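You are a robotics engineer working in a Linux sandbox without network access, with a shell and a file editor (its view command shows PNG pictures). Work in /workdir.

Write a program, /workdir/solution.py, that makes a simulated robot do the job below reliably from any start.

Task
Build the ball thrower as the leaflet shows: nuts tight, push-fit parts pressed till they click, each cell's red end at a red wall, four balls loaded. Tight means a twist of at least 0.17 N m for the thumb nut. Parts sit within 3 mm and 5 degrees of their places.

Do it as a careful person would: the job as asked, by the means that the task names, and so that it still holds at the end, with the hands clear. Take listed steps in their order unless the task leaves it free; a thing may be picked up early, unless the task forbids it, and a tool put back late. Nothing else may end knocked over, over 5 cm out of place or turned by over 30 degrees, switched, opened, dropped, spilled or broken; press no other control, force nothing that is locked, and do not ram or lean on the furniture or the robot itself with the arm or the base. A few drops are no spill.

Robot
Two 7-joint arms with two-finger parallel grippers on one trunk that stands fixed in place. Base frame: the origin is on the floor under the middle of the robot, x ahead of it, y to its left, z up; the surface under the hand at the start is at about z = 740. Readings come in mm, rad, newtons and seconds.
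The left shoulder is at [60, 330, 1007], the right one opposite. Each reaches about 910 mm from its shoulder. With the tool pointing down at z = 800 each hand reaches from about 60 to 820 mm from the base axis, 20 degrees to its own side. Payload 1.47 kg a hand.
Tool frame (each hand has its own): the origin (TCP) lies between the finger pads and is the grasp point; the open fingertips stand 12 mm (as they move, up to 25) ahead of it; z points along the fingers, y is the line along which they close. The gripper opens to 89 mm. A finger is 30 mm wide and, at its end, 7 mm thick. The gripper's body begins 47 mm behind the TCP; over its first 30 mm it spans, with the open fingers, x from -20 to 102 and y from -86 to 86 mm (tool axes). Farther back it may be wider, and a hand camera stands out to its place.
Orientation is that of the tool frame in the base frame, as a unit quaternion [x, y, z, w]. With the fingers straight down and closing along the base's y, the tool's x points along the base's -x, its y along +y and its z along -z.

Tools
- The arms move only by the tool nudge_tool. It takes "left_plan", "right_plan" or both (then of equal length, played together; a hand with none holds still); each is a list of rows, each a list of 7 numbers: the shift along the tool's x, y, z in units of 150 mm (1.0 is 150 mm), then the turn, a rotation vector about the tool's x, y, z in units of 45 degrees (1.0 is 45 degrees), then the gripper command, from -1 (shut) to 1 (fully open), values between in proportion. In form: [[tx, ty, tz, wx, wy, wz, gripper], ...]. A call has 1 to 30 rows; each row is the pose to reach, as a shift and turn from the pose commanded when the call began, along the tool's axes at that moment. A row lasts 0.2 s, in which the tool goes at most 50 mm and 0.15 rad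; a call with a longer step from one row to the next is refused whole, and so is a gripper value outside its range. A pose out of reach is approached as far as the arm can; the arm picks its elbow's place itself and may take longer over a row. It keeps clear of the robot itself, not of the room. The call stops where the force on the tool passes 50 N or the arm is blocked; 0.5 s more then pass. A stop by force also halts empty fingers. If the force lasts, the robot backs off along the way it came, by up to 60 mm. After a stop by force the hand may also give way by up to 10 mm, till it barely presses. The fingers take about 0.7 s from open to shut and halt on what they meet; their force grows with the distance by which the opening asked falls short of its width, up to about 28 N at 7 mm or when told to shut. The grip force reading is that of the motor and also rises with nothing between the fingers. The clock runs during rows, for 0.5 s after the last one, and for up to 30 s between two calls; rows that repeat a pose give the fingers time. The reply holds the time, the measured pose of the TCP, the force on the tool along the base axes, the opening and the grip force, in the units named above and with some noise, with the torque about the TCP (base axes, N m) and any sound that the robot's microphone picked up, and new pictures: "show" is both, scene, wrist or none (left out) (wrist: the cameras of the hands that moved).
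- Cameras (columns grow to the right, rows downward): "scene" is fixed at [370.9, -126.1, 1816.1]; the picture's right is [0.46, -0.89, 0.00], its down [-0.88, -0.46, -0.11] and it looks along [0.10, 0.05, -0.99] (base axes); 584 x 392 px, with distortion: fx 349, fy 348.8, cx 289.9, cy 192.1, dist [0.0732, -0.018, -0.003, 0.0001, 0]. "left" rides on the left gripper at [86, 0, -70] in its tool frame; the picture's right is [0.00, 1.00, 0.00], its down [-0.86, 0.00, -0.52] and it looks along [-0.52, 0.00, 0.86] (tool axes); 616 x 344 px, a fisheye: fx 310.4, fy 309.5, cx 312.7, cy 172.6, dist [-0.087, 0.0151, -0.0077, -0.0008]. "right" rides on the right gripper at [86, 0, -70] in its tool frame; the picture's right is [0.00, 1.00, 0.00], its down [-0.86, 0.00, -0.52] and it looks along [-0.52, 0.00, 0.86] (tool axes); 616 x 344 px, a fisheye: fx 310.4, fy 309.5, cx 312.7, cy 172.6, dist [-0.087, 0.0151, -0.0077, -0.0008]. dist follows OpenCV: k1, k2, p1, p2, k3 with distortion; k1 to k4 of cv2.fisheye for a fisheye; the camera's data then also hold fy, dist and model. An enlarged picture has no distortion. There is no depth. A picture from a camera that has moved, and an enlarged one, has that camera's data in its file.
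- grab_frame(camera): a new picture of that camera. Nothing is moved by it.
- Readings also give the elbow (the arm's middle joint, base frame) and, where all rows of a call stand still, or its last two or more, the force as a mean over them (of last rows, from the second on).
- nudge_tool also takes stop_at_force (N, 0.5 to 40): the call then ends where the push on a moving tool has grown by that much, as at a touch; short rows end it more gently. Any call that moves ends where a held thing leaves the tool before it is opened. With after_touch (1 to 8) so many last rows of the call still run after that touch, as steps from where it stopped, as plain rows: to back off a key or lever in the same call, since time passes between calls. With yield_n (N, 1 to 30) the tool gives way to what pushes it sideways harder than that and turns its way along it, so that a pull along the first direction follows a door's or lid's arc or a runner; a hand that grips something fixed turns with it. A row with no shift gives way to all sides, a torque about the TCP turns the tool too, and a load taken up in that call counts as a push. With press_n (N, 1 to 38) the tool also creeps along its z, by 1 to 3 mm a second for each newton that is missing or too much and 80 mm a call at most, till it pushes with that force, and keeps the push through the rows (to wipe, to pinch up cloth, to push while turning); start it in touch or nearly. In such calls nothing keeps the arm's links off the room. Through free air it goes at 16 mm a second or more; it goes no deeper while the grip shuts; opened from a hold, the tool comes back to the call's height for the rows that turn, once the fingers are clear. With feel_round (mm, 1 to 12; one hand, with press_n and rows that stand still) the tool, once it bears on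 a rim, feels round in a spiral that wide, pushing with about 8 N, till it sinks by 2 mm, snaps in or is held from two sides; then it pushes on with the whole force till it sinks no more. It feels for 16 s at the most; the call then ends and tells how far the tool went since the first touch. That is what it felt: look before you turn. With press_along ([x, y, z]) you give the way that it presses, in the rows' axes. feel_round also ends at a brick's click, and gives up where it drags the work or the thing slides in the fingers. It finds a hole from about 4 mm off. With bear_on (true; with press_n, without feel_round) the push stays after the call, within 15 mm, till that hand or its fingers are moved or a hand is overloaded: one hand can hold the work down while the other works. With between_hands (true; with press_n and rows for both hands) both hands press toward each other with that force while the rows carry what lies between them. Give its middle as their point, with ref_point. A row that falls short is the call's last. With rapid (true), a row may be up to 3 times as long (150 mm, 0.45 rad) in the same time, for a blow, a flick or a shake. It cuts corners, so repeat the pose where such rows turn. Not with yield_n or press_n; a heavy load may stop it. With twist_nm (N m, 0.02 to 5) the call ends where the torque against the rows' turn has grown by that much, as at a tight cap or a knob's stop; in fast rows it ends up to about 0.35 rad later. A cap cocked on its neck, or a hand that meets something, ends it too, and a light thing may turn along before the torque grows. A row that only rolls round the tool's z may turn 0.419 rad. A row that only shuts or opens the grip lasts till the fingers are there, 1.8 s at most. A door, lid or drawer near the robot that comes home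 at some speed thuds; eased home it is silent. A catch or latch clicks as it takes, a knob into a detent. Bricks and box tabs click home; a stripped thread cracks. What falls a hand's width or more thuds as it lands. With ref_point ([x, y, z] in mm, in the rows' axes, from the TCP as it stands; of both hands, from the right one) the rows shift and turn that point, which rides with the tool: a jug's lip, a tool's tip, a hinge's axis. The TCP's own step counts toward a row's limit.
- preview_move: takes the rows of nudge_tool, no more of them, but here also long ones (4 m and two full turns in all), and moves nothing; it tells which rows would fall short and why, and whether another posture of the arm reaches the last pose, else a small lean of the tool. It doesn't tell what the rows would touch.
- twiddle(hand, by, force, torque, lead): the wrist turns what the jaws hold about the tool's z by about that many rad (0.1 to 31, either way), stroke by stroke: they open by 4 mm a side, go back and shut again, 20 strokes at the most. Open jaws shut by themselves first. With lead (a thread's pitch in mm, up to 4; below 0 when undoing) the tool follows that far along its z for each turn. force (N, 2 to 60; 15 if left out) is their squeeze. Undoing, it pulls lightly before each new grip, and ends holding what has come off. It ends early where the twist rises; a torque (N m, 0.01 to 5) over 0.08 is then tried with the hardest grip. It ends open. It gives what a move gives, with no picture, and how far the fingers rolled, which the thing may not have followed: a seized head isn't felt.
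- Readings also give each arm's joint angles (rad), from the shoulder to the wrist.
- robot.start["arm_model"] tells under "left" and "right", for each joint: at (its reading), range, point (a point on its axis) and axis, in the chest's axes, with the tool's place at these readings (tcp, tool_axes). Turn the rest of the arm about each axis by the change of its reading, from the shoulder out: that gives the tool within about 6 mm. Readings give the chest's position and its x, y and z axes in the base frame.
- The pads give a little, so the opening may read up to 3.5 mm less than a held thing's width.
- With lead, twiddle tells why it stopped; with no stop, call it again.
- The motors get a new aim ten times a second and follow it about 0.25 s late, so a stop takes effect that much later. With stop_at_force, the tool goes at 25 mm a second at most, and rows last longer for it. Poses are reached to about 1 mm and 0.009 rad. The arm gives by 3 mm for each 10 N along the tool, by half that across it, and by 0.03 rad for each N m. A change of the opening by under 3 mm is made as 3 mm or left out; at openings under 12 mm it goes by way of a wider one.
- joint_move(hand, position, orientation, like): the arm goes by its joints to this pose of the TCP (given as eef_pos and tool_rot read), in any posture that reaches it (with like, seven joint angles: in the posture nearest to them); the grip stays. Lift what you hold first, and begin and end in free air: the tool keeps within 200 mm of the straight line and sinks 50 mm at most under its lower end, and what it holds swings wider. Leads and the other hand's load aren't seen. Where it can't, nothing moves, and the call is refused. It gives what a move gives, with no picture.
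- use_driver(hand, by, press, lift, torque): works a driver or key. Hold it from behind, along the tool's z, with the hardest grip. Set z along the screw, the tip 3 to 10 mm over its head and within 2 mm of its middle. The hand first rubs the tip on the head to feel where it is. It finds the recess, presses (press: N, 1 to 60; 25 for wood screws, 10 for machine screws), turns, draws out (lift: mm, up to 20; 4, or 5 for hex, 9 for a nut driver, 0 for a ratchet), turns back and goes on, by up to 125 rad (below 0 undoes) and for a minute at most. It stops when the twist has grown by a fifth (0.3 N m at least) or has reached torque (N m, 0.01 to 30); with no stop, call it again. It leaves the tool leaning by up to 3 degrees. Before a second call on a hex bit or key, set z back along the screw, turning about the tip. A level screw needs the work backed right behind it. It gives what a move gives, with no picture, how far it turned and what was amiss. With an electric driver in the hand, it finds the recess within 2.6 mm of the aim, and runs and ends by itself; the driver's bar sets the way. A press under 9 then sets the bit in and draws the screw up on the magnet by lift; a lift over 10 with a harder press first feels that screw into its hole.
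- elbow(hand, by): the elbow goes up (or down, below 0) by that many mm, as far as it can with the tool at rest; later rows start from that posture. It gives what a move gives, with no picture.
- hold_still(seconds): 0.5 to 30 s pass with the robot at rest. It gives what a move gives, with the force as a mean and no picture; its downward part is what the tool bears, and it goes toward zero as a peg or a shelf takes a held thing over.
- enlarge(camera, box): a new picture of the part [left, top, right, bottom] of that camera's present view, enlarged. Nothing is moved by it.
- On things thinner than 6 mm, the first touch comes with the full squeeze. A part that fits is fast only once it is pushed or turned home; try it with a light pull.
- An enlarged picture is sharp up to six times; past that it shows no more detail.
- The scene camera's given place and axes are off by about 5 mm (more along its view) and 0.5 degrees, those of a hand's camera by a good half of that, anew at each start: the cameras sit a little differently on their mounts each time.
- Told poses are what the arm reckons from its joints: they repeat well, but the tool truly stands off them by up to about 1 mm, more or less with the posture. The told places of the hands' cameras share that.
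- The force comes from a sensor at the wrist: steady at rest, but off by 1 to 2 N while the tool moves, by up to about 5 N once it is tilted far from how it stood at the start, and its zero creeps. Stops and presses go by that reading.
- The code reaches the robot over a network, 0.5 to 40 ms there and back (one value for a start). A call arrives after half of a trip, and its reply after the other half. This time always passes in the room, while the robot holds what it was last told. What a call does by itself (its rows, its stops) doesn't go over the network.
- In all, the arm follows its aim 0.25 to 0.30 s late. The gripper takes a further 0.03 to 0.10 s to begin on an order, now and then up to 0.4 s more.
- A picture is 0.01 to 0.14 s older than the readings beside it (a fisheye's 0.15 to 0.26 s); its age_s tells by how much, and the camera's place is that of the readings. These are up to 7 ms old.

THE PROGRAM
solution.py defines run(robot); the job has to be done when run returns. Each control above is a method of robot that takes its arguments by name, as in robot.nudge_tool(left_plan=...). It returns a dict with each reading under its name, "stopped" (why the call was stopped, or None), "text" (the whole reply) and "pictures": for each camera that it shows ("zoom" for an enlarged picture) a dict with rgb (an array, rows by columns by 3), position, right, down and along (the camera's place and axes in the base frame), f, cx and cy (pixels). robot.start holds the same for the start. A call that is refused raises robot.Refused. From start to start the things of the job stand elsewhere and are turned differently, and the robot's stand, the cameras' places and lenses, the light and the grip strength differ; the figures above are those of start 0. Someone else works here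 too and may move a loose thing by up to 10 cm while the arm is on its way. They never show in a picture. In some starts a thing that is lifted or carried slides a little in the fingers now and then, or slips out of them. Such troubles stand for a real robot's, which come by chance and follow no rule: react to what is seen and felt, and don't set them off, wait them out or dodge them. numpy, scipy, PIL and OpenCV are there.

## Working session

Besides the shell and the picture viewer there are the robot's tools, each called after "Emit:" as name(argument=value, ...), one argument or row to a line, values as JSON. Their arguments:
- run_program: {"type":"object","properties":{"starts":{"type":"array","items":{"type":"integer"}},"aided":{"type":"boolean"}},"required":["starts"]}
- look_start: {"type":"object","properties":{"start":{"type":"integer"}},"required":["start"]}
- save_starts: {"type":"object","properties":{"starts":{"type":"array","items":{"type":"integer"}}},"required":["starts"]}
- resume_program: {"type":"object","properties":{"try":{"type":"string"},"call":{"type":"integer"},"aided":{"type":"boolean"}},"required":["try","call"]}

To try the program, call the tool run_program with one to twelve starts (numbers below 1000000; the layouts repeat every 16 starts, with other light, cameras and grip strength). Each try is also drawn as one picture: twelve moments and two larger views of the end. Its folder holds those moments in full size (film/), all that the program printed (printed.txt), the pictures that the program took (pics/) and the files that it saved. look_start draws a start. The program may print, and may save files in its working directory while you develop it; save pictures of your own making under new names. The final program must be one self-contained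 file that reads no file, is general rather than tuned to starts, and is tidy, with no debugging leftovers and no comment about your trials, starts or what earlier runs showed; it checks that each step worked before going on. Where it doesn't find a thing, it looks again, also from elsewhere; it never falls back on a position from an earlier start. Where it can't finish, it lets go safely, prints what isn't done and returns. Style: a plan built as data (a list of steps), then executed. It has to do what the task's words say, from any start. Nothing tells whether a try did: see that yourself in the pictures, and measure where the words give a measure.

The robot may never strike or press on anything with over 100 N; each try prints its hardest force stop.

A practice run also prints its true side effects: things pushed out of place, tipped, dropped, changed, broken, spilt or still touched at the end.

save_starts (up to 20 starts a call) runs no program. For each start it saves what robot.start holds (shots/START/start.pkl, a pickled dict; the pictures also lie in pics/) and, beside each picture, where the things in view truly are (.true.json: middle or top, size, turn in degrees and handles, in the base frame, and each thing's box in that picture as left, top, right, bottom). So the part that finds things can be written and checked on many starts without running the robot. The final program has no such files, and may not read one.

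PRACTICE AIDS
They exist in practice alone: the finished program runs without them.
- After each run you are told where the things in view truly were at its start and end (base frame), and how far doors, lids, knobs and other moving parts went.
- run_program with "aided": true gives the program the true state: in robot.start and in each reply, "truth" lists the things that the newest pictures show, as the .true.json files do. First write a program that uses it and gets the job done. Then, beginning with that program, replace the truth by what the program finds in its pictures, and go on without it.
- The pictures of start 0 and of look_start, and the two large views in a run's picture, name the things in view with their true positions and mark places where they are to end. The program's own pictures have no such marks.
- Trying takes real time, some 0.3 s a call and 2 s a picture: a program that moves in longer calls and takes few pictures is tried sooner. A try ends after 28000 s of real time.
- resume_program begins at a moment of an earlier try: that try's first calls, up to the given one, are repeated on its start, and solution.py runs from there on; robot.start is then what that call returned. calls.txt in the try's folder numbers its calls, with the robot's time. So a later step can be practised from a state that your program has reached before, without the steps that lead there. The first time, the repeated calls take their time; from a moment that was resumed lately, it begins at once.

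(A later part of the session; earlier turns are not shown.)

```bash
cd /workdir; cat src/40_arm.py src/50_bench.py
```

```text
# ---------------------------------------------------------------- the arms

FULL_OPENING = 88.8
CAMERA = Pose((86, 0, -70), turn(Y, -31.13) @ turn(Z, 90))


class Trouble(Exception):
    """Something did not go as planned; it may be tried again."""


class DeadEnd(Exception):
    """The job cannot be finished."""


def down(yaw=0.0, pitch=0.0):
    """The tool pointing down: at yaw 0 its camera is on the robot's side; a pitch below 0 leans the fingers away."""
    return turn(Z, yaw) @ np.diag([-1.0, 1.0, -1.0]) @ turn(Y, pitch)


def lean_and_yaw(R):
    """Splits a tool's orientation into its lean from straight down (a rotation vector) and its yaw."""
    lean = unit(np.cross(-Z, R[:, 2])) * np.radians(angle_between(-Z, R[:, 2]))
    upright = Rotation.from_rotvec(-lean).as_matrix() @ R
    return lean, float(np.degrees(np.arctan2(-upright[1, 0], -upright[0, 0])))


class Arm:
    """One arm with its gripper and camera. aim is the pose that it was last told to keep."""

    def __init__(self, robot, side, readings):
        self.robot, self.side, self.readings = robot, side, readings
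        self.sign = 1 if side == "left" else -1
        self.model = {key: np.array(value) for key, value in readings["arm_model"][side].items()}
        self.chest = Pose(readings["chest position"], np.transpose(readings["chest axes"]))
        self.shoulder = self.chest(self.model["point"][0])
        self.aim, self.opening = self.pose, min(self.width, FULL_OPENING)
        self.mount, self.calibrated, self.lens = Pose(), False, View(readings["pictures"][side])
        self.green = self.lens.mat
        self.clicked = False
        self.level = None   # the mat's height as this arm has felt it

    @property
    def pose(self):
        return Pose(self.readings[self.side + "_eef_pos"],
                    Rotation.from_quat(self.readings[self.side + "_tool_rot"]).as_matrix())

    @property
    def width(self):
        return self.readings[self.side + "_grip_width"]

    @property
    def angles(self):
        return self.readings[self.side + "_joint angles"]

    @property
    def twist(self):
        """The torque about the tool's z."""
        return float(self.readings[self.side + "_moment"] @ self.pose.R[:, 2])

    def call(self, name, **arguments):
        try:
            reply = getattr(self.robot, name)(**arguments)
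        except self.robot.Refused as refusal:
            raise Trouble(f"the {self.side} arm refused: {refusal}") from None
        self.readings.update(reply)
        for line in reply["text"].splitlines():
            if line.startswith("heard") and ("snap" in line or "pop" in line):
                self.clicked = line.rfind("snap") > line.rfind("pop")
        return reply

    def holds(self, width):
        return 0.7 * width < self.width < width + 3

    def posture(self, tool):
        """At poses of the tool: the distance from shoulder to wrist, the wrist's bend and its wind (0 to 360)."""
        along = tool.R[..., 2]
        heel = forearm = tool.p - 247 * along - self.shoulder
        for _ in range(3):
            out = unit(forearm - along * dot(forearm, along)[..., None])
            wrist = heel - 76 * out
            stretch = np.linalg.norm(wrist, axis=-1, keepdims=True)
            dip = np.arccos(np.minimum(1, (351.2 ** 2 + stretch ** 2 - 297.6 ** 2) / (2 * 351.2 * stretch))) + 0.22
            forearm = np.cos(dip) * wrist + np.sin(dip) * stretch * unit(wrist * wrist[..., 2:] - Z * stretch ** 2)
        wind = np.degrees(np.arctan2(dot(out, tool.R[..., 1]), -dot(out, tool.R[..., 0])))
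        return stretch[..., 0], angle_between(forearm, along), (-self.sign * wind) % 360

    def strain(self, tool):
        """How awkward these poses are for the arm; infinite where they are out of reach."""
        stretch, bend, wind = self.posture(tool)
        possible = (230 < stretch) & (stretch < 636) & (14 < bend) & (bend < 165) & (8 < wind) & (wind < 345)
        near_limits = np.maximum([(stretch - 620) / 10, (25 - bend) / 10, (35 - wind) / 8], 0).sum(0)
        return np.where(possible, stretch / 300 + abs(wind - 70) / 150 + near_limits, np.inf)

    def upright_angles(self, tool):
        """The joint angles that reach that pose with the elbow straight above the line from shoulder to wrist."""
        way, goal = tool.p - self.shoulder, self.chest.inverse() * tool
        angles = np.array([-self.sign * np.arctan2(way[1], way[0]), 0.3, 0, 1.7, 0, 1.2,
                           np.radians(self.posture(tool)[2]) - np.pi])
        for _ in range(25):
            link, points, axes = Pose(), [], []
            for point, axis, angle in zip(self.model["point"], self.model["axis"], angles - self.model["at"]):
                points.append(link(point))
                axes.append(link.R @ axis)
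                link = link * Pose().changed(np.r_[0, 0, 0, axis * angle], point)
            tcp = link * Pose(self.model["tcp"], self.model["tool_axes"].T)
            miss = np.r_[(goal.p - tcp.p) / 300, Rotation.from_matrix(goal.R @ tcp.R.T).as_rotvec()]
            slopes = np.hstack([np.cross(axes, tcp.p - points) / 300, axes]).T * [1, 1, 0, 1, 1, 1, 1]
            angles += np.clip(slopes.T @ np.linalg.solve(slopes @ slopes.T + 0.003 * np.eye(6), miss), -0.3, 0.3)
        return angles

    def swing(self, goal):
        """Goes by the joints, which also sets the elbow upright again."""
        self.call("joint_move", hand=self.side, position=goal.p.tolist(), like=self.upright_angles(goal).tolist(),
                  orientation=Rotation.from_matrix(goal.R).as_quat().tolist())
        self.aim = self.pose

    def play(self, poses, **options):
        """One call of nudge_tool through these poses."""
        back, grip = self.aim.inverse(), float(np.clip(2 * self.opening / FULL_OPENING - 1, -1, 1))
        rows = [[*(back(pose.p) / 150), *(Rotation.from_matrix(back.R @ pose.R).as_rotvec() * 4 / np.pi), grip]
                for pose in poses]
        reply = self.call("nudge_tool", **{self.side + "_plan": np.array(rows).tolist()}, **options)
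        off, askew = poses[-1].gap(self.pose)
        if reply["stopped"] or "press_n" in options or off > 6 or askew > 3:
            self.aim = self.pose
        else:
            self.aim = poses[-1].blend(self.pose, 0.4)
        return reply

    def move(self, *corners, pace=45.0, rest=0, **options):
        """Straight lines through the corners, pace mm a row; rest: rows to stand still at the end."""
        ahead = [*corners, *corners[-1:] * rest]
        while ahead:
            poses = []
            for last, corner in zip([self.aim, *ahead], ahead):
                far, angle = last.gap(corner)
                count = int(0.999 * max(far / pace, angle / 8)) + 1
                poses += [last.blend(corner, (k + 1) / count) for k in range(count)]
            count = next((k for k, pose in enumerate(poses[:30]) if self.aim.gap(pose)[1] > 165), 30)
            reply = self.play(poses[:count], **options)
            ahead = [] if reply["stopped"] else poses[count:]
        return reply

    def go(self, *corners, **options):
        """A move through free air, which has to arrive."""
        reply = self.move(*corners, **options)
        off, askew = corners[-1].gap(self.pose)
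        if reply["stopped"] or off > 6 or askew > 3:
            raise Trouble(f"the {self.side} hand did not arrive ({reply['stopped'] or 'out of reach'})")

    def creep(self, *corners, pace=3.0, force=4.0):
        """A slow move, reckoned from where the tool truly is, that ends at a touch. Tells whether there was one."""
        self.aim = self.pose
        return bool(self.move(*corners, pace=pace, stop_at_force=force)["stopped"])

    def press(self, force, feel=0):
        """Pushes straight down; the tool gives way sideways, or else feels round that far for a way in."""
        way = {"feel_round": feel} if feel else {"yield_n": 1.5}
        self.play([self.aim] * 7, press_n=force, press_along=(self.aim.R.T @ -Z).tolist(), **way)

    def sweep(self, start, goal):
        """Corners from one pose to another that turn the wrist the way round that stays within its range."""
        (lean0, yaw0), (lean1, yaw1) = lean_and_yaw(start.R), lean_and_yaw(goal.R)
        wound = np.degrees(self.angles[6]) + 180
        change = self.sign * (self.posture(goal)[2] - wound)
        change += wrap(yaw1 - yaw0 - change)
        count = int(abs(change) / 60) + 1
        return [Pose(start.p + share * (goal.p - start.p),
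                     Rotation.from_rotvec(lean0 + share * (lean1 - lean0)).as_matrix() @ down(yaw0 + share * change))
                for share in np.arange(1, count + 1) / count]

    def roll_room(self):
        """How far (rad) the wrist can still roll backward and forward."""
        wound = -self.sign * self.angles[6]
        return -2.8 - wound, 2.8 - wound

    def roll(self, angle, sink=0.0, pace=0.41, **options):
        """Rolls the tool about its z (rad) while it sinks along it."""
        count = int(abs(angle) / pace) + 1
        shares = np.arange(1, count + 1) / count
        return self.play([self.aim * Pose(share * sink * Z, turn(Z, np.degrees(share * angle))) for share in shares],
                         **options)

    def grip(self, opening):
        self.opening = opening
        aim = self.aim
        self.play([aim])
        self.aim = aim

    @property
    def fingers(self):
        return hand_shape(round(self.width), False), self.pose

    def calibrate(self, view):
        """Finds the open fingers in a picture, which tells where the camera truly sits."""
        view.camera = view.told
        tool = view.told * CAMERA.inverse()
        seen, support = fit(view, hand_shape(FULL_OPENING, False), tool, (3, 3, 3, 0.3, 0.3, 0.3), reach=9, axes=tool.R)
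        if support > 0.4:
            self.mount, self.calibrated = Pose((tool.p - seen.p) @ view.told.R), True
        view.camera = view.told * self.mount

    def look(self):
        view = View(self.call("grab_frame", camera=self.side)["pictures"][self.side], self.mount, self.green)
        self.green = view.mat
        return view

    def look_at(self, points):
        """An enlarged picture that holds these points."""
        pixels = self.lens.project(points, self.pose * CAMERA * self.mount)
        pixels = np.clip(pixels, 0, self.lens.size)
        size = np.clip(np.ptp(pixels, axis=0), 90, 300)
        low = np.clip((pixels.min(0) + pixels.max(0) - size) / 2, 0, self.lens.size - size)
        reply = self.call("enlarge", camera=self.side, box=[int(edge) for edge in (*low, *(low + size))])
        return View(reply["pictures"]["zoom"], self.mount, self.green)


# ---------------------------------------------------------------- what is on the bench

@dataclass(eq=False)
class Thing:
    kind: Kind
    state: str = "lost"    # lost, loose, held or fitted
    pose: Pose = None      # where it was last seen
    flat: bool = True      # whether it lies flat on the mat
    step: Step = None      # the step that it is fitted for
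    home: bool = False     # whether it has clicked, or is tight
    missed: list = field(default_factory=list)   # the tool's poses in the grasps that failed on it

    @property
    def solid(self):
        return self.kind.shape, self.pose

    @property
    def middle(self):
        return self.pose(self.kind.shape.middle)

    def corners(self, margin=0.0):
        return self.pose(self.kind.shape.corners(margin))


@dataclass
class Sighting:
    """A part's pose as a picture shows it."""
    kind: Kind
    pose: Pose
    flat: bool
    support: float    # the share of its edges that the picture bears out
    match: float      # the share of its skin that has the right colour
    in_view: float    # the share of its skin that is neither hidden nor outside the picture

    @property
    def merit(self):
        return (self.support + 0.5 * self.match + 0.08 * self.flat) * min(1, 0.3 + self.in_view)

    @property
    def likely(self):
        edges = self.support / self.kind.usual
        return self.in_view > 0.2 and (edges > 0.62 and self.match > 0.55 or edges > 0.9 and self.match > 0.35)

    @property
    def sure(self):
        return self.likely and self.support > 0.82 * self.kind.usual


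class Bench:
    """The mat and the kit, as far as they have been seen."""

    def __init__(self):
        self.base = Thing(BASE)
        self.things = [self.base] + [Thing(step.kind) for step in PLAN]
        self.level = TABLE + 5   # the height of the mat's top
        self.floor = np.stack(np.meshgrid(np.arange(150, 1000, 4.0), np.arange(-800, 800, 4.0)), -1)
        self.bare = np.zeros(self.floor.shape[:2], bool)
        self.mat = self.mat_size = None

    @property
    def grid(self):
        return np.dstack([self.floor, np.full(self.bare.shape, self.level)])

    def those(self, *states, kind=None):
        return [thing for thing in self.things if thing.state in states and kind in (None, thing.kind)]

    def solids(self, *but):
        return [thing.solid for thing in self.those("loose", "fitted") if thing not in but]

    def obstacles(self, part):
        """What the fingers must keep clear of when they take that part."""
        solids, along = self.solids(part), part.pose.R[:, 2]
        if part.kind is CELL and abs(along[2]) < 0.2:
            solids.append((PEGS, Pose((*part.middle[:2], self.level), turn(Z, np.degrees(np.arctan2(along[1], along[0]))))))
        return solids

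    def skyline(self, points, berth):
        """The height of the highest thing within 28 mm of each point's place, or of a loose thing within berth."""
        def cells(points):
            index = np.clip(((points[..., 1::-1] - self.floor[0, 0, ::-1]) / 4 + 0.5).astype(int), 0, np.subtract(self.bare.shape, 1))
            return index[..., 0], index[..., 1]

        heights = np.full(points.shape[:-1], self.level + 8)
        for thing in self.things:
            if thing.pose and thing.state != "held":
                skin, tops = thing.pose(thing.kind.shape.points), np.zeros(self.bare.shape, np.float32)
                np.maximum.at(tops, cells(skin), skin[:, 2])
                width = 2 * ((28 if thing.state == "fitted" else berth) // 4) + 1
                heights = np.maximum(heights, cv2.dilate(tops, np.ones((width, width)))[cells(points)])
        return heights

    def missing(self):
        return [kind for kind in KINDS if self.those("lost", kind=kind)]

    # ---- the mat

    def note_mat(self, view):
        """Notes where the bare mat shows, and the oblong that all of it fills: its x runs to the right, its y away."""
        grid = self.grid
        green = view.sample(view.gains, grid, MAT) * (unit(view.camera.p - grid)[..., 2] > 0.4) > 0.5
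        self.bare |= cv2.morphologyEx(green.astype(np.uint8), cv2.MORPH_OPEN, np.ones((3, 3))) > 0
        count, patches, stats, _ = cv2.connectedComponentsWithStats(cv2.dilate(self.bare.astype(np.uint8), np.ones((5, 5))))
        if count > 1:
            cells = self.floor[(patches == 1 + stats[1:, cv2.CC_STAT_AREA].argmax()) & self.bare]
            middle, size, heading = cv2.minAreaRect(cells.astype(np.float32))
            self.mat = Pose((*middle, self.level), turn(Z, wrap(heading + 90 * (size[0] > size[1]), 180) - 90))
            self.mat_size = np.array([max(size), min(size)])

    def off_mat(self, points):
        return (abs(self.mat.inverse()(points)[..., :2]) - self.mat_size / 2).max(-1)

    def into_leaflet(self, points):
        """How far the points reach into the room behind the mat, where the leaflet leans."""
        _, back, up = np.moveaxis(self.mat.inverse()(points), -1, 0)
        return back - self.mat_size[1] / 2 - 25 - 0.25 * up

    def fresh_gains(self, view, solids):
        """The view's gains for what is not known yet, without the table's wood and the leaflet's white."""
        gains = unexplained(view, solids)
        for colour, (sides, back) in ((WOOD, (0, 0)), (WHITE, (200, 22))):
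            (left, front), (right, rear) = -self.mat_size / 2 - sides, self.mat_size / 2 + (sides, back)
            corners = [(left, front, 0), (right, front, 0), (right, rear, 0), (left, rear, 0)]
            rim = np.vstack([np.linspace(a, b, 40) for a, b in zip(corners, corners[1:] + corners[:1])])
            within = cv2.fillPoly(np.zeros(view.size[::-1], np.uint8),
                                  [np.clip(view.project(self.mat(rim)), -3000, 3000).astype(np.int32)], 1)
            gains[colour][within == 0] = -0.5
        return gains

    def free_spots(self, part):
        """Bare places on the mat with room for the part and for the fingers."""
        taken = ~self.bare
        for thing in self.those("loose", "fitted"):
            if thing is not part:
                local = thing.pose.inverse()(np.dstack([self.floor, np.full(taken.shape, thing.middle[2])]))
                taken |= ((local > thing.kind.shape.low - 5) & (local < thing.kind.shape.high + 5)).all(-1)
        room = 4 * cv2.distanceTransform((~taken).astype(np.uint8), cv2.DIST_L2, 5)
        spots = []
        while room.max() > part.kind.shape.radius + 8 and len(spots) < 10:
            spots.append(self.grid.reshape(-1, 3)[room.argmax()])
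            room[np.linalg.norm(self.floor - spots[-1][:2], axis=-1) < 50] = 0
        return spots

    # ---- the base

    def thrower(self, *but):
        return Assembly(BASE.shape, [(thing.kind.shape, self.base.pose.inverse() * thing.pose)
                                     for thing in self.those("fitted") if thing not in but and thing.kind is not BALL])

    def set_level(self, level):
        for thing in self.those("loose", "fitted"):
            thing.pose = thing.pose.raised(level - self.level)
        self.level = level

    def set_base(self, at, heading):
        """Puts the base, and with it all that is fitted, flat on the mat."""
        pose = Pose((*at[:2], self.level), turn(Z, heading))
        for thing in self.those("fitted"):
            thing.pose = pose * self.base.pose.inverse() * thing.pose
        self.base.pose, self.base.state = pose, "loose"

    def over_base(self, point):
        return self.base.pose is not None and (abs(self.base.pose.inverse()(point)[:2]) < BASE.shape.high[:2] + 15).all()

    def measure_base(self, view, focus, others, *but):
        """Measures the base round the focus, a point in its frame; others: solids that are in the way.

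        A picture tells distances poorly, so the base is moved along the line of sight onto the mat. Returns that shift.
        """
        others, thrower = others + self.solids(self.base, *self.those("fitted"), *but), self.thrower(*but)
        near, far = (fit(view, thrower, self.base.pose, (doubt, doubt, 2, 0.2, 0.2, doubt / 3), others, 2 * doubt)
                     for doubt in (2, 7))
        seen, support = far if far[1] > max(near[1] + 0.02, 0.27) else near
        if support < 0.21:
            self.base.state = "lost"
            raise Trouble("the base is not where it was")
        sight = seen(focus) - view.camera.p
        shift = sight * (self.level + focus[2] - seen(focus)[2]) / sight[2]
        self.set_base(seen(focus) + shift - turn(Z, seen.heading) @ focus, seen.heading)
        return shift

    def misfit(self, part, step):
        """How far the part is from that step's place: sideways, upward and in degrees."""
        seat = part.kind.nearest(self.base.pose * step.seat, part.pose)
        off = part.middle - seat(part.kind.shape.middle)
        return float(np.hypot(*off[:2])), float(off[2]), seat.gap(part.pose)[1]

    def seated(self, step):
        """The part that is in that step's seat, or None."""
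        for part in self.those("fitted", "loose", kind=step.kind):
            if part.step is step and part.state == "fitted":
                return part
        for part in self.those("loose", kind=step.kind):
            aside, above, askew = self.misfit(part, step)
            if aside < 3.5 and -5 - step.inside < above < step.inside + 1 and askew < 8:
                part.state, part.step = "fitted", step
                return part
        return None

    # ---- the loose parts

    def measure(self, view, kind, guess, others, doubt=3.0):
        """Fits a loose part, both as lying flat on the mat and as propped up."""
        tries = [(guess * Pose(slide * X), (doubt, doubt, doubt, 3, 3, 5), False)
                 for slide in ((0, -5, 5, -10, 10) if kind is PLATE else (0,))]
        for pose in [laid_flat(kind, pose, view.camera.p, self.level) for pose, _, _ in tries]:
            if pose:
                tries.append((pose, (doubt, doubt, 0.1 if self.base.pose else 4, 0.1, 0.1, 5), True))
        sightings, shape = [], self.thrower() if kind is BASE else kind.shape
        for pose, spread, flat in tries:
            pose, support = fit(view, shape, pose, spread, others, doubt + 2)
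            sightings.append(Sighting(kind, pose, flat, support, *agreement(view, shape, pose, others)))
        return max(sightings, key=lambda sighting: sighting.merit)

    def identify(self, view, kind, guess, turns, others):
        """The best reading of an enlarged picture as a part of that kind, somewhere near the guess."""
        gains, ticks = self.fresh_gains(view, others), np.linspace(-1, 1, 41) * kind.shape.radius
        near = guess(kind.coloured) + np.stack(np.meshgrid(ticks, ticks, [0]), -1).reshape(-1, 3)
        guesses = [guess]
        for spot in colour_spots(view, gains, kind, near, 1):
            guesses += [pose for _, pose in colour_poses(view, gains, kind, spot, turns, self.tops(spot))[:2 + len(turns)]]
            if len(turns) > 1:
                guesses += [pose for _, pose in colour_poses(view, gains, kind, spot, turns, self.tops(spot), True)[:2]]
        best = self.best_of(view, kind, guesses, others)
        if kind.period == 360 and abs(best.pose.R[2, 2]) > 0.9 and best.match > 0.5 and best.support < 0.95 * kind.usual:
            spins = range(0, 360, 20 if kind is FEEDER else 180)
            best = self.best_of(view, kind, [best.pose * Pose(R=turn(Z, spin)) for spin in spins], others)
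        return best

    def best_of(self, view, kind, guesses, others):
        return max((self.measure(view, kind, guess, others, 3 + kind.shape.radius / 25) for guess in guesses),
                   key=lambda sighting: sighting.merit)

    def tops(self, spot):
        """The heights at which something may lie there."""
        if self.base.state == "loose" and self.over_base(spot):
            return [self.level, self.level + DECK]
        return [self.level if self.off_mat(spot) < 10 else TABLE]

    def forget_gone(self, view, fingers):
        """Gives up the loose things that the picture plainly shows are no longer in their places."""
        for thing in self.those("loose"):
            steep = unit(view.camera.p - thing.middle)[2] > 0.6
            if thing is not self.base and steep and view.scale(thing.middle) * thing.kind.shape.radius > 14:
                match, in_view = agreement(view, *thing.solid, [fingers, *self.solids(thing)])
                if in_view > 0.7 and match < 0.25:
                    thing.state = "lost"

    def discover(self, arm, view, tumbled):
        """Looks for the missing things in the arm's wide picture, and checks each find in an enlarged one."""
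        for kind in self.missing():
            turns = rests(kind)[:None if tumbled and kind is not BASE else 1]
            others = [arm.fingers, *self.solids(*(self.those("fitted") if kind is BASE else ()))]
            gains, sightings = self.fresh_gains(view, others), []
            grid = self.grid.reshape(-1, 3) + (0 if tumbled else kind.coloured[2]) * Z
            grid = grid[(unit(view.camera.p - grid)[:, 2] > 0.66) & (self.into_leaflet(grid) < 10)
                        & (self.off_mat(grid) < (300 if tumbled else 40))]
            wanted = len(self.those("lost", kind=kind))
            guesses = [colour_poses(view, gains, kind, spot, turns, self.tops(spot))[0]
                       for spot in colour_spots(view, gains, kind, grid, wanted + 2)]
            if kind is BASE and self.base.pose and view.within(view.project(self.base.middle), 50):
                guesses = [(1, self.base.pose), *((1, guess) for _, guess in guesses)]
            for share, guess in guesses:
                if share > 0.15 and sum(each.sure for each in sightings) < wanted:
                    found = [(kind.shape, each.pose) for each in sightings if each.sure]
                    if clearance(guess(kind.shape.middle)[None], found) > 3:
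                        close = arm.look_at(guess(kind.shape.corners(10)))
                        sightings.append(self.identify(close, kind, guess, turns, others + found))
            for sighting in sorted(sightings, key=lambda each: -each.merit):
                self.adopt(sighting)

    def adopt(self, sighting):
        kind, middle = sighting.kind, sighting.pose(sighting.kind.shape.middle)
        lost = self.those("lost", kind=kind)
        if not (lost and sighting.likely and sighting.in_view > 0.65 and self.into_leaflet(middle) < 20):
            return
        if kind is BASE:
            self.set_level(self.level if self.base.pose else sighting.pose.p[2])
            self.set_base(sighting.pose.p, sighting.pose.heading)
        elif clearance(middle[None], self.solids()) > 1:
            thing = min(lost, key=lambda thing: np.linalg.norm(thing.middle - middle) if thing.pose else np.inf)
            thing.state, thing.pose, thing.flat = "loose", sighting.pose, sighting.flat
```

```bash
cd /workdir; cat src/55_moves.py
```

```text
# ---------------------------------------------------------------- choosing poses and ways for the hands

def cheapest(costs, surcharge, tries=24):
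    """The least cost and its index, once surcharge(index) is added; that is worked out only where it matters."""
    best = (np.inf, None)
    for place in np.argsort(costs, axis=None)[:tries]:
        index = np.unravel_index(place, costs.shape)
        if costs[index] >= best[0]:
            break
        best = min(best, (costs[index] + surcharge(index), index), key=lambda option: option[0])
    return best


@functools.lru_cache(maxsize=None)
def holds(kind, count):
    """The ways to hold a part by its first grips: the tool's poses in its frame, their widths and their costs."""
    found = []
    for (order, grip), flip, pitch, aside in itertools.product(
            enumerate(kind.grips[:count]), (0, 180) if kind.period == 360 else (0,), range(-180, 180, 10), (0, -5, 5, -9, 9)):
        R = down(grip.spin + flip, pitch)
        for rank, depth in enumerate(grip.depths):
            pose = Pose(grip.point + R @ [aside, 0, depth - finger_reach(grip.width)], R)
            found.append((pose, grip.width, 0.5 * order + 0.8 * rank + abs(aside) / 8))
    poses, widths, costs = zip(*found)
    return Pose.stack(poses), np.array(widths), np.array(costs)


@dataclass
class Grasp:
    """A way to carry a part from the pose source to the pose target; hold is the tool's pose in the part's frame."""
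    cost: float = np.inf
    arm: Arm = None
    hold: Pose = None
    width: float = 0
    source: Pose = None
    target: Pose = None

    @property
    def lean(self):
        """How far the tool leans at the target (degrees)."""
        return angle_between((self.target * self.hold).R[:, 2], -Z)


class Planner:
    def __init__(self, bench, arms):
        self.bench, self.arms = bench, arms

    def crowding(self, tool, openings, solids):
        """How tight the room is for the hand on its way down to that pose; infinite if it would touch something."""
        bench = self.bench
        points = np.vstack([tool(hand_shape(round(opening)).points) for opening in openings])
        near_leaflet = max(0, bench.into_leaflet(points[::5]).max())
        points = points[points[:, 2] < bench.level + 250]
        room = clearance(np.vstack([points, points[::3] + 20 * Z, points[::3] + 45 * Z]), solids)
        return np.inf if room < 0.6 else 3 / room - 3 / 8 + near_leaflet / 8

    def effort(self, arm, tools, widths, rise):
        """What it costs the arm to stand at these poses and that far above them, with the fingers widths apart."""
        lean, roll = angle_between(tools.R[..., 2], -Z), abs(tools.R[..., 2, 1])
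        lowest = (tools.p[..., 2] + tools.R[..., 2, 2] * (finger_reach(widths) - 0.6)
                  - 15 * abs(tools.R[..., 2, 0]) - (widths / 2 + 6) * roll)
        possible = (lean < 56) & (roll < 0.3) & (lowest > self.bench.level + 1)
        strain = np.full(lean.shape, np.inf)
        strain[possible] = np.maximum(arm.strain(tools[possible]), arm.strain(tools[possible].raised(rise)))
        return strain + lean / 15 + 5 * roll

    def grasp(self, part, pose, targets, rise, grips=None, afterwards=None):
        """The best way to take the part from that pose to one of the targets, which it has to come down on from rise.

        grips: how many of its grips may serve; afterwards: what each target costs later on.
        """
        kind, solids = part.kind, self.bench.obstacles(part)
        hold, widths, own = holds(kind, grips)
        sources = Pose.stack(kind.likenesses(Pose(pose.p) if kind is BALL else pose))
        tools = sources[None] * hold[:, None]
        picks = np.array([self.effort(arm, tools, widths[:, None], 45) for arm in self.arms])
        for missed in part.missed:
            alike = (abs(tools.R[..., 1] @ missed.R[:, 1]) > 0.85) & (tools.R[..., 2] @ missed.R[:, 2] > 0.96)
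            picks += 3 * alike * np.maximum(0, 1 - np.linalg.norm(tools.p - missed.p, axis=-1) / 15)
        usable = np.isfinite(picks).any((0, 2))
        if not (usable.any() and targets):
            return Grasp()
        hold, widths, own, picks = hold[usable], widths[usable], own[usable], picks[:, usable]
        ends = Pose.stack([each for target in targets for each in kind.likenesses(target)])
        puts = np.array([self.effort(arm, ends[None] * hold[:, None], widths[:, None], rise) for arm in self.arms])
        puts += 0 if afterwards is None else np.repeat(afterwards, len(ends.p) // len(targets))
        least, chosen = own + picks.min(-1) + puts.min(-1), {}

        def surcharge(index):
            held, width = hold[index[1]], widths[index[1]]
            if clearance(held(hand_shape(round(width + 3)).points), [(kind.shape, Pose())]) < 0.5:
                return np.inf
            pick, source = cheapest(picks[index], lambda k: self.crowding(sources[k] * held, (width, width + 14), solids))
            if source is None:
                return np.inf
            put, end = cheapest(puts[index], lambda k: self.crowding(ends[k] * held, (width, width + 8), solids))
            chosen[index] = source, end
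            return own[index[1]] + pick + put - least[index]

        cost, index = cheapest(least, surcharge, 150)
        if index is None:
            return Grasp()
        source, end = chosen[index]
        return Grasp(cost, self.arms[index[0]], hold[index[1]], widths[index[1]], sources[source], ends[end])

    def relay(self, part, fitter):
        """A grasp that sets the part down on the mat: where the fitter can take it, or else at least nearer to upright."""
        kind, spots = part.kind, self.bench.free_spots(part)
        for R in sorted(rests(kind), key=kind.tilt):
            if kind.tilt(R) > max(1, kind.tilt(part.pose.R) - 40):
                break
            yaws = range(0, 360, 30) if kind.period or abs(R[2, 2]) < 0.9 else [0]
            targets = [resting(kind.shape, turn(Z, yaw) @ R, spot, self.bench.level) for spot in spots for yaw in yaws]
            afterwards = None if kind.tilt(R) > 1 else [
                self.effort(fitter.arm, Pose.stack(kind.likenesses(target)) * fitter.hold, fitter.width, 45).min()
                for target in targets]
            grasp = self.grasp(part, part.pose, targets, 20, afterwards=afterwards)
            if grasp.arm:
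                return grasp
        return Grasp()

    def next_move(self, step, patient):
        """The part to take for that step, the grasp, and whether that brings it to its seat.

        If patient, it would rather be set down and taken afresh than be fitted with a leaning hand.
        """
        seat, rise = self.bench.base.pose * step.handover, step.entry + 12
        parts = sorted(self.bench.those("loose", kind=step.kind), key=lambda part: step.kind.tilt(part.pose.R))
        parts = [part for part in parts if self.bench.over_base(part.middle)] or parts
        part, direct = min(((part, self.grasp(part, part.pose, [seat], rise, 1)) for part in parts),
                           key=lambda option: option[1].cost)
        if not direct.arm or patient and direct.lean > 15 and step.kind is not BALL:
            fitter = self.grasp(part, seat.raised(rise), [seat], rise, 1)
            if fitter.arm and not (direct.arm and direct.lean < fitter.lean + 15):
                relay = self.relay(part, fitter)
                if relay.arm:
                    return part, relay, False
        if not direct.arm:
            part.state = "lost"
            raise Trouble(f"neither hand can take the {step.kind.name} to its seat")
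        return part, direct, True

    def stand(self, tools, opening, solids, arms=None, costs=0.0):
        """The best arm and the best of the poses for a hand to stand at."""
        arms = arms or self.arms
        efforts = np.array([arm.strain(tools) + costs for arm in arms])
        _, index = cheapest(efforts, lambda index: self.crowding(tools[index[1:]], (opening,), solids), 60)
        if index is None:
            raise Trouble("neither hand can get there")
        return arms[index[0]], tools[index[1:]]

    def viewpoint(self, point, distance, avoid=(), arms=None, along=None):
        """An arm and a pose from which its camera sees the point well, from another side than the cameras to avoid."""
        sight = CAMERA.p + distance * np.array([-0.326, 0, 0.946])
        turns = [down(yaw, pitch) for yaw in range(0, 360, 15) for pitch in (-30, -15, 0, 15, 30)]
        tools = Pose.stack([Pose(point - R @ sight, R) for R in turns])
        rays = unit(tools.R @ (sight - CAMERA.p))
        costs = angle_between(rays, -Z) / 40 if along is None else angle_between(rays, along) / 8
        costs = costs + angle_between(tools.R[..., 2], -Z) / 40
        for eye in avoid:
            costs = costs + np.maximum(0, 30 - angle_between(rays, point - eye)) / 10
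        return self.stand(tools, FULL_OPENING, self.bench.solids(), arms, costs)

    def fingertips(self, part, arms=None):
        """An arm and a pose in which its fingertips touch the part where it can be pressed."""
        x, z, gap = part.step.top
        point = self.bench.base.pose(np.add(part.step.place, (x, 0, z + self.bench.misfit(part, part.step)[1])))
        turns = [down(yaw, pitch) for yaw in range(0, 360, 15) for pitch in (0, -10, 10, -20, 20, -30, 30)]
        tools = Pose.stack([Pose(point - R @ (-14 * np.sign(R[2, 0].round(3)), 0, finger_reach(gap) - 0.6), R) for R in turns])
        return self.stand(tools, gap, self.bench.solids(part), arms, angle_between(tools.R[..., 2], -Z) / 5)

    def route(self, arm, goal, load=None):
        """Corners of a way up, over everything and down to the goal. load: a held shape and its pose in the tool's frame.

        A load is carried low; an empty hand gives the loose things a wide berth, since they may have been moved.
        """
        start, body = arm.aim, hand_shape(round(arm.opening)).points[::5]
        if load:
            body = np.vstack([body, load[1](load[0].points[::7])])
        way = [start, *arm.sweep(start, goal)]
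        count = int(max(start.gap(goal)[0] / 25, 4 * len(way)) / (len(way) - 1)) + 1
        way = [start] + [a.blend(b, (k + 1) / count) for a, b in zip(way, way[1:]) for k in range(count)]
        bodies = np.array([pose(body) for pose in way])
        places = Pose.stack(way).p
        least = places[:, 2] + (self.bench.skyline(bodies, 28 if load else 124) + 17 - bodies[..., 2]).max(1)
        kept = [0, -1] if load else slice(None)
        least[kept] = np.maximum(least, places[:, 2])[kept]
        apart = np.linalg.norm(places[:, None, :2] - places[:, :2], axis=-1)
        heights = (least - (1.5 if load else 0.5) * apart).max(1)
        way = [pose.raised(height - pose.p[2]) for pose, height in zip(way, heights)]
        rise = way[:1] * 2 if heights[0] > start.p[2] + 1 else []
        fall = [way[-1], goal] if heights[-1] > goal.p[2] + 1 else []
        return rise + way[1:] + fall
```

```bash
cd /workdir; cat src/60_work.py
```

```text
# ---------------------------------------------------------------- the work

@dataclass
class Load:
    """A part in a hand."""
    part: Thing
    grasp: Grasp
    pose: Pose            # in the tool's frame
    support: float = 0    # the share of its edges that showed when it was gripped

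    @property
    def shape(self):
        """The part's shape as it looks in the fingers."""
        kind, share = self.part.kind, (self.grasp.arm.width + 0.7) / self.grasp.width
        return Squashed(kind.shape, self.pose.R[1], share) if kind in (WHEEL, BALL) else kind.shape


class Builder:
    def __init__(self, robot):
        readings = dict(robot.start)
        self.arms = [Arm(robot, side, readings) for side in ("left", "right")]
        self.bench = Bench()
        self.planner = Planner(self.bench, self.arms)
        self.load = None
        self.lookout = None   # the arm, and its pose in the base's frame, from which the balls are counted
        self.empty = None     # how green the balls' places looked from there before any was loaded

    # ---- moving about

    def park(self, arm):
        goal = Pose(arm.shoulder + [300, -30 if arm.sign > 0 else 0, 0], down(45 * arm.sign))
        if arm.aim.gap(goal)[0] > 10:
            if arm.aim.p[2] < goal.p[2] - 40 or self.bench.those("fitted"):
                arm.move(*self.planner.route(arm, goal))
            arm.swing(goal)

    def travel(self, arm, goal, opening=None):
        """Takes a hand to the goal, with the other one out of its way; with no opening given it carries the load."""
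        self.park(self.arms[arm.sign > 0])
        if opening is None:
            arm.go(*self.planner.route(arm, goal, (self.load.part.kind.shape, self.load.pose)), pace=26, rest=2)
            if not arm.holds(self.load.grasp.width):
                raise Trouble("it has slipped in the fingers")
        else:
            if abs(arm.angles[2]) > 0.45:
                self.park(arm)
            arm.opening = min(opening, FULL_OPENING)
            arm.go(*self.planner.route(arm, goal), rest=2)

    # ---- looking about

    def look_round(self, arm, tumbled):
        view = arm.look()
        if not arm.calibrated and arm.opening == FULL_OPENING:
            arm.calibrate(view)
        self.bench.note_mat(view)
        self.bench.forget_gone(view, arm.fingers)
        self.bench.discover(arm, view, tumbled)

    def search(self, places, tumbled, enough):
        """Looks at one place after another, each a point and the distance to see it from, till enough() is true."""
        eyes = []
        for point, distance in places:
            if enough():
                return
            try:
                arm, tool = self.planner.viewpoint(point, distance, [eye for at, eye in eyes if np.allclose(at, point)])
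                eyes.append((point, tool(CAMERA.p)))
                self.travel(arm, tool, FULL_OPENING)
            except Trouble:
                continue
            self.look_round(arm, tumbled)

    def mat_points(self, xs, ys):
        return [self.bench.mat([*(self.bench.mat_size / 2 * (x, y)), 0]) for y in ys for x in xs]

    def survey(self):
        """Finds the mat, and on it the base and all the parts."""
        bench = self.bench
        for arm in self.arms:
            arm.calibrate(arm.lens)
            bench.note_mat(arm.lens)
            self.park(arm)
            bench.note_mat(arm.look())
        if bench.mat is None:
            raise DeadEnd("the mat is nowhere to be seen")
        places = [(point, 340) for point in self.mat_points((0, -0.6, 0.6), (0,))]
        places += [(point, 270) for point in self.mat_points((0.6, 0, -0.6), (-0.5, 0.5))]
        self.search(places, False, lambda: not bench.missing())

    def gauge(self, arm):
        """Touches the base between the motors' cups, which tells the mat's height, and sets the arm's camera right by it."""
        bench, spot, reach = self.bench, np.array([0, -50, DECK]), finger_reach(0) - 0.6
        tools = Pose.stack([Pose(bench.base.pose(spot) + (reach + 8) * Z, down(yaw)) for yaw in range(0, 360, 15)])
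        _, tool = self.planner.stand(tools, 0, bench.solids(), [arm])
        self.travel(arm, tool.raised(25), 0)
        view = arm.look_at(bench.base.corners())
        bench.measure_base(view, spot, [arm.fingers])
        touched = arm.creep(tool, tool.raised(-16), force=3)
        level = arm.pose.p[2] - reach - DECK
        arm.go(tool.raised(25), pace=15)
        if not touched or level > bench.level + 7:
            bench.base.state = "lost"
            raise Trouble("the fingertips did not meet the base's top")
        bench.set_level(level)
        shift = bench.measure_base(view, spot, [(hand_shape(0, False), tool.raised(25))])
        arm.mount, arm.level = view.told.inverse() * view.camera.shifted(shift), level
        bench.set_level(np.mean([each.level for each in self.arms if each.level]))

    def find(self, kind):
        """Makes sure that a loose thing of that kind is known: else looks all over the mat and round it."""
        def found():
            return self.bench.those("loose", kind=kind)

        places = [(point, 300) for point in self.mat_points((0, -0.6, 0.6), (0,)) * 2]
        places += [(point, 230) for point in self.mat_points((0.9, 0.45, 0, -0.45, -0.9), (-0.6, 0.6))]
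        places += [(point, 280) for point in self.mat_points((1.3, 0.5, -0.5, -1.3), (-1.4,)) + self.mat_points((-1.3, 1.3), (0.5,))]
        self.search(places, True, found)
        if not found():
            raise DeadEnd(f"no {kind.name} is to be seen")

    # ---- taking and leaving parts

    def locate(self, arm, part):
        """Measures a loose part from where the hand is."""
        bench, others = self.bench, [arm.fingers, *self.bench.solids(part)]
        view = arm.look_at(part.corners(10))
        seen = bench.measure(view, part.kind, part.pose, others)
        if not seen.sure:
            seen = bench.identify(view, part.kind, part.pose, rests(part.kind), others)
        if not seen.likely:
            part.state = "lost"
            raise Trouble(f"the {part.kind.name} is not where it was")
        part.pose, part.flat = part.kind.nearest(seen.pose, part.pose), seen.flat

    def pick(self, part, grasp):
        """Grips the part, unless it turns out to lie so differently that the grasp has to be chosen anew."""
        arm, kind, openings = grasp.arm, part.kind, (grasp.width, grasp.width + 14)
        tool, part.pose = grasp.source * grasp.hold, grasp.source
        lowest = tool(hand_shape(round(openings[1])).points)[:, 2].min()
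        self.travel(arm, tool.raised(part.pose(kind.shape.points)[:, 2].max() + 15 - lowest), openings[1])
        self.look_round(arm, False)
        if part.state == "lost" or part.pose.gap(grasp.source)[0] > 20:
            raise Trouble(f"the {kind.name} is not where it was")
        self.locate(arm, part)
        tool = part.pose * grasp.hold
        moved, turned = part.pose.gap(grasp.source)
        if moved > 6 or turned > 8 or self.planner.crowding(tool, openings, self.bench.obstacles(part)) == np.inf:
            return False
        arm.creep(tool.raised(arm.pose.p[2] - tool.p[2] - 5), tool, pace=5, force=6)
        if arm.pose.gap(tool)[0] > 3:
            part.missed.append(tool)
            raise Trouble(f"the fingers met something on their way to the {kind.name}")
        arm.grip(0)
        if not arm.holds(grasp.width):
            part.missed.append(tool)
            arm.grip(openings[1])
            raise Trouble(f"the fingers did not close on the {kind.name}")
        held = arm.pose.inverse() * part.pose
        held.p[1] = (held * grasp.hold).inverse()(held.p)[1]
        part.state, part.home, self.load = "held", False, Load(part, grasp, held)
        loose = 0.05 if part.flat else 1
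        pose, self.load.support = fit(arm.look_at(part.corners(10)), self.load.shape, arm.pose * held,
                                      (1.5, 1.5, loose, loose, loose, 0.5), [arm.fingers, *self.bench.solids()])
        self.load.pose = arm.pose.inverse() * pose
        return True

    def check_load(self, view):
        """Measures how the part sits in the fingers; it may have slid since it was gripped."""
        load, arm = self.load, self.load.grasp.arm
        guess, others = arm.pose * load.pose, [arm.fingers, *self.bench.solids()]
        pose, support = fit(view, load.shape, guess, (1.5, 1, 0.05, 0.3, 0.05, 0.4), others, axes=arm.pose.R)
        if pose.gap(guess)[0] > 0.6 or support < 0.8 * load.support:
            slid, better = fit(view, load.shape, guess, (3, 1, 4, 0.5, 5, 0.5), others, 8, arm.pose.R)
            pose = slid if better > support + 0.03 else pose
        load.part.pose, load.pose = pose, arm.pose.inverse() * pose

    def release(self):
        """Opens the fingers and lifts them clear."""
        load, arm = self.load, self.load.grasp.arm
        arm.grip(load.grasp.width + 8)
        load.part.state, load.part.pose, self.load = "loose", arm.pose * load.pose, None
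        arm.move(arm.aim.raised(35), pace=15, rest=2)

    def lay_down(self, target):
        load, arm = self.load, self.load.grasp.arm
        self.travel(arm, target.raised(20) * load.pose.inverse())
        self.check_load(arm.look_at((arm.pose * load.pose)(load.part.kind.shape.corners(15))))
        arm.creep(target.raised(12) * load.pose.inverse(), target.raised(-6) * load.pose.inverse(), force=3)
        self.release()

    # ---- fitting parts

    def look_at_seat(self, arm, part, step):
        """A picture of the part and of the base round its seat, in which the base is measured anew."""
        around = self.bench.base.pose(np.add(step.place, 50 * np.array([X, Y, -X, -Y])) * (1, 1, 0) + DECK * Z)
        view = arm.look_at(np.vstack([part.corners(10), around]))
        self.bench.measure_base(view, np.array(step.place), [arm.fingers, part.solid], part)
        return view

    def tuck_in(self, arm, step, seat, goal):
        """Sets one end of a cell in first and slides it to its wall, so that the other end clears the other wall."""
        def tilted(along, back, height=step.entry - 5):
            return goal.changed(np.r_[height * Z - back * along, np.cross(Z, along) * np.radians(9)], seat.p + 32 * along - 5 * Z)

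        along = min((seat.R[:, 2], -seat.R[:, 2]), key=lambda along: arm.strain(tilted(along, 0)))
        arm.creep(tilted(along, 3, step.entry + 3))
        arm.creep(tilted(along, 3), force=3)
        arm.creep(tilted(along, -4), pace=0.5, force=2)
        goal = goal.shifted(((arm.pose.p - tilted(along, 0).p) @ along - 0.4) * along)
        arm.creep(goal.raised(step.entry - 5), pace=1)
        return goal

    def insert(self, arm, step, seat, feel):
        """Lowers the held part into its seat, feeling that far round if it stands on a rim. Tells whether it went in."""
        goal = seat * self.load.pose.inverse()

        def height():
            return arm.pose.p[2] - goal.p[2]

        def outside():
            return height() > step.inside and not arm.clicked

        if step.kind is CELL:
            goal = self.tuck_in(arm, step, seat, goal)
            arm.creep(goal.raised(-2), pace=2)
        elif not arm.creep(goal.raised(step.entry + 6), goal.raised(step.entry + 3)):
            arm.creep(goal.raised(step.entry + 1.5), goal.raised(-2), pace=3 if step.entry > 20 else 2)
        if height() > step.entry + 3:
            return False
        while outside():
            before = height()
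            arm.press(7)
            if height() > before - 1:
                break
            if outside():
                arm.creep(arm.pose.raised(-2 - height()))
        if outside():
            arm.press(22 if step.finish == "push" else 10, feel)
        if step.finish == "push" and not outside() and not arm.clicked:
            arm.press(22)
        went_in = not outside()
        arm.press(1)
        return went_in

    def fit_load(self, step):
        """Carries the held part to its seat, sets it in and lets go."""
        load, arm, part = self.load, self.load.grasp.arm, self.load.part
        for feel in (2, 3.5, 5):
            seat = part.kind.nearest(self.bench.base.pose * step.handover, load.grasp.target)
            self.travel(arm, seat.raised(step.entry + 9) * load.pose.inverse())
            part.pose = arm.pose * load.pose
            self.check_load(self.look_at_seat(arm, part, step))
            seat, arm.clicked = part.kind.nearest(self.bench.base.pose * step.handover, part.pose), False
            if step.fall:
                return self.drop_in(step, seat)
            if self.insert(arm, step, seat, feel):
                break
            arm.go(arm.pose.raised(step.entry + 9 - (arm.pose * load.pose).p[2] + seat.p[2]), pace=5)
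        else:
            self.bench.base.state = "lost"
            raise Trouble("it would not go in")
        self.release()
        part.home = arm.clicked or step.finish == "rest"
        self.inspect(arm, part, step)

    def inspect(self, arm, part, step):
        """Checks that the part is in its seat, if need be from other sides. Returns its height over its place."""
        bench, kind, eyes = self.bench, part.kind, []
        guess = bench.base.pose.inverse() * kind.nearest(bench.base.pose * step.seat, part.pose)
        guess = guess.raised(np.clip(bench.misfit(part, step)[1], 0, step.inside))
        for _ in range(3):
            if eyes:
                arm, tool = self.planner.viewpoint(part.middle, 170, eyes)
                self.travel(arm, tool, FULL_OPENING)
            view, others = self.look_at_seat(arm, part, step), [arm.fingers, *bench.solids(part)]
            eyes.append(view.camera.p)
            pose, support = fit(view, kind.shape, bench.base.pose * guess, (0.5, 0.5, 3, 1, 1, 1), others, 6)
            seen = Sighting(kind, pose, False, support, *agreement(view, kind.shape, pose, others))
            if seen.likely:
                part.state, part.pose, part.flat = "loose", pose, False
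                if bench.seated(step) is part:
                    return bench.misfit(part, step)[1]
        part.state, part.home = "loose" if seen.likely else "lost", False
        raise Trouble("it is not in its seat")

    def press_home(self, part):
        """Presses a part that sits in its seat with the fingertips, till it clicks or sinks no more."""
        arm, tool = self.planner.fingertips(part)
        self.travel(arm, tool.raised(25), part.step.top[2])
        self.inspect(arm, part, part.step)
        _, tool = self.planner.fingertips(part, [arm])
        self.travel(arm, tool.raised(8), part.step.top[2])
        arm.clicked = False
        if not arm.creep(tool.raised(4), tool.raised(-5), pace=2):
            raise Trouble("the fingertips did not meet it")
        for force in (30, 37):
            if not arm.clicked:
                arm.press(force)
        arm.press(1)
        arm.move(arm.aim.raised(35), pace=15, rest=2)
        part.home = self.inspect(arm, part, part.step) < (3 if arm.clicked else 1.5)

    def screw_home(self, part):
        """Turns a nut down its stud stroke by stroke, and then till it is tight."""
        grip, step = NUT.grips[0], part.step

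        def gripping(yaw):
            return Pose(part.pose(grip.point) + (finger_reach(grip.width) - 5) * Z, down(yaw))

        arm, tool = self.planner.stand(Pose.stack([gripping(yaw) for yaw in range(0, 360, 15)]), grip.width + 9,
                                       self.bench.solids(part))
        self.travel(arm, tool.raised(20), grip.width + 9)
        for _ in range(16):
            arm.roll(arm.roll_room()[0])
            arm.play([arm.aim] * 2)
            tool = arm.pose
            height = self.inspect(arm, part, step)
            if arm.pose.gap(tool)[0] > 5:
                return
            arm.creep(gripping(lean_and_yaw(tool.R)[1]), pace=5, force=6)
            arm.grip(0)
            if not arm.holds(grip.width):
                arm.grip(grip.width + 9)
                raise Trouble("the fingers did not close on it")
            stroke = arm.roll_room()[1]
            if arm.roll(stroke, sink=stroke / (2 * np.pi) + 0.5 * (height > 5.5), twist_nm=0.25)["stopped"]:
                arm.play([arm.aim] * 3)
                for _ in range(8):
                    if -arm.twist < TIGHT and arm.roll_room()[1] > 0:
                        arm.roll(0.08, pace=0.03)
            tight = -arm.twist >= TIGHT
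            arm.grip(grip.width + 9)
            if tight:
                arm.move(arm.aim.raised(30), pace=15, rest=2)
                part.home = self.inspect(arm, part, step) < 2
                return
        raise Trouble("it does not come tight")

    # ---- loading the balls

    def look_at_tube(self):
        """How green each ball's place looks from the front."""
        bench, base = self.bench, self.bench.base.pose
        if self.lookout is None:
            arm, tool = self.planner.viewpoint(base((0, 6, 135)), 220, along=base.R @ (0, 0.77, -0.64))
            self.lookout = arm, base.inverse() * tool
        arm, tool = self.lookout
        self.travel(arm, base * tool, FULL_OPENING)
        view, others = arm.look(), [arm.fingers, *bench.solids(*bench.those("fitted", kind=BALL))]
        return {step: greenness(view, base(step.place), others) for step in PLAN if step.fall}

    def drop_in(self, step, handover):
        """Lets the held ball fall into the funnel, and sees which of the places have turned greener since they were empty."""
        ball, bench = self.load.part, self.bench
        self.load.grasp.arm.creep(handover * self.load.pose.inverse())
        self.release()
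        ball.state = "lost"
        for each, green in self.look_at_tube().items():
            if green > self.empty[each] + 0.09 and not self.done(each) and bench.those("lost", kind=BALL):
                ball = ball if ball.state == "lost" else bench.those("lost", kind=BALL)[0]
                ball.state, ball.pose, ball.step, ball.home = "fitted", bench.base.pose * each.seat, each, True
        if not self.done(step):
            raise Trouble("it is not to be seen in the thrower")

    # ---- the plan

    def let_go(self):
        """Puts back what is still in a hand, and lifts the hands clear."""
        load = self.load
        if load:
            arm = load.grasp.arm
            try:
                if arm.holds(load.grasp.width):
                    self.lay_down(load.grasp.source)
            finally:
                if self.load and not arm.holds(load.grasp.width):
                    load.part.state, load.part.pose, self.load = "lost", arm.pose * load.pose, None

    def recover(self):
        """After a mishap: frees the hand, and looks for what has gone round where it was last."""
        self.let_go()
        for thing in self.bench.those("lost"):
            if thing.pose:
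                spot = np.r_[thing.middle[:2], self.bench.level]
                self.search([(spot, 250), (spot, 320)], True, lambda: thing.kind not in self.bench.missing())

    def advance(self, step, patient):
        """Does the next thing that the step needs."""
        self.find(BASE)
        for arm in self.arms[::-1]:
            if arm.level is None:
                self.gauge(arm)
        if step.fall and self.empty is None:
            self.empty = self.look_at_tube()
        part = self.bench.seated(step)
        if part is None:
            self.find(step.kind)
            part, grasp, direct = self.planner.next_move(step, patient)
            if self.pick(part, grasp):
                self.fit_load(step) if direct else self.lay_down(grasp.target)
        elif step.finish == "screw":
            self.screw_home(part)
        elif step.top:
            self.press_home(part)
        else:
            part.home = True

    def done(self, step):
        return any(part.step is step and part.home for part in self.bench.those("fitted"))

    def carry_out(self, step):
        mishap = False
        for attempt in range(14):
            if self.done(step):
                break
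            try:
                if mishap:
                    self.recover()
                mishap = False
                self.advance(step, patient=attempt < 4)
            except Trouble as trouble:
                print(f"{step.name}: {trouble}")
                mishap = True
        if not self.done(step):
            raise DeadEnd(f"giving up on the {step.name}")
        part = self.bench.seated(step)
        part.pose = part.kind.nearest(self.bench.base.pose * step.seat, part.pose)

    def build(self, plan):
        try:
            self.survey()
            for step in plan:
                self.carry_out(step)
        except (Trouble, DeadEnd) as trouble:
            print(trouble)
        for tidy in (self.let_go, *(functools.partial(self.park, arm) for arm in self.arms)):
            try:
                tidy()
            except Trouble as trouble:
                print(trouble)
        undone = [step.name for step in plan if not self.done(step)]
        print("Not done: " + ", ".join(undone) if undone else "The thrower is built and loaded.")


def run(robot):
    Builder(robot).build(PLAN)
```

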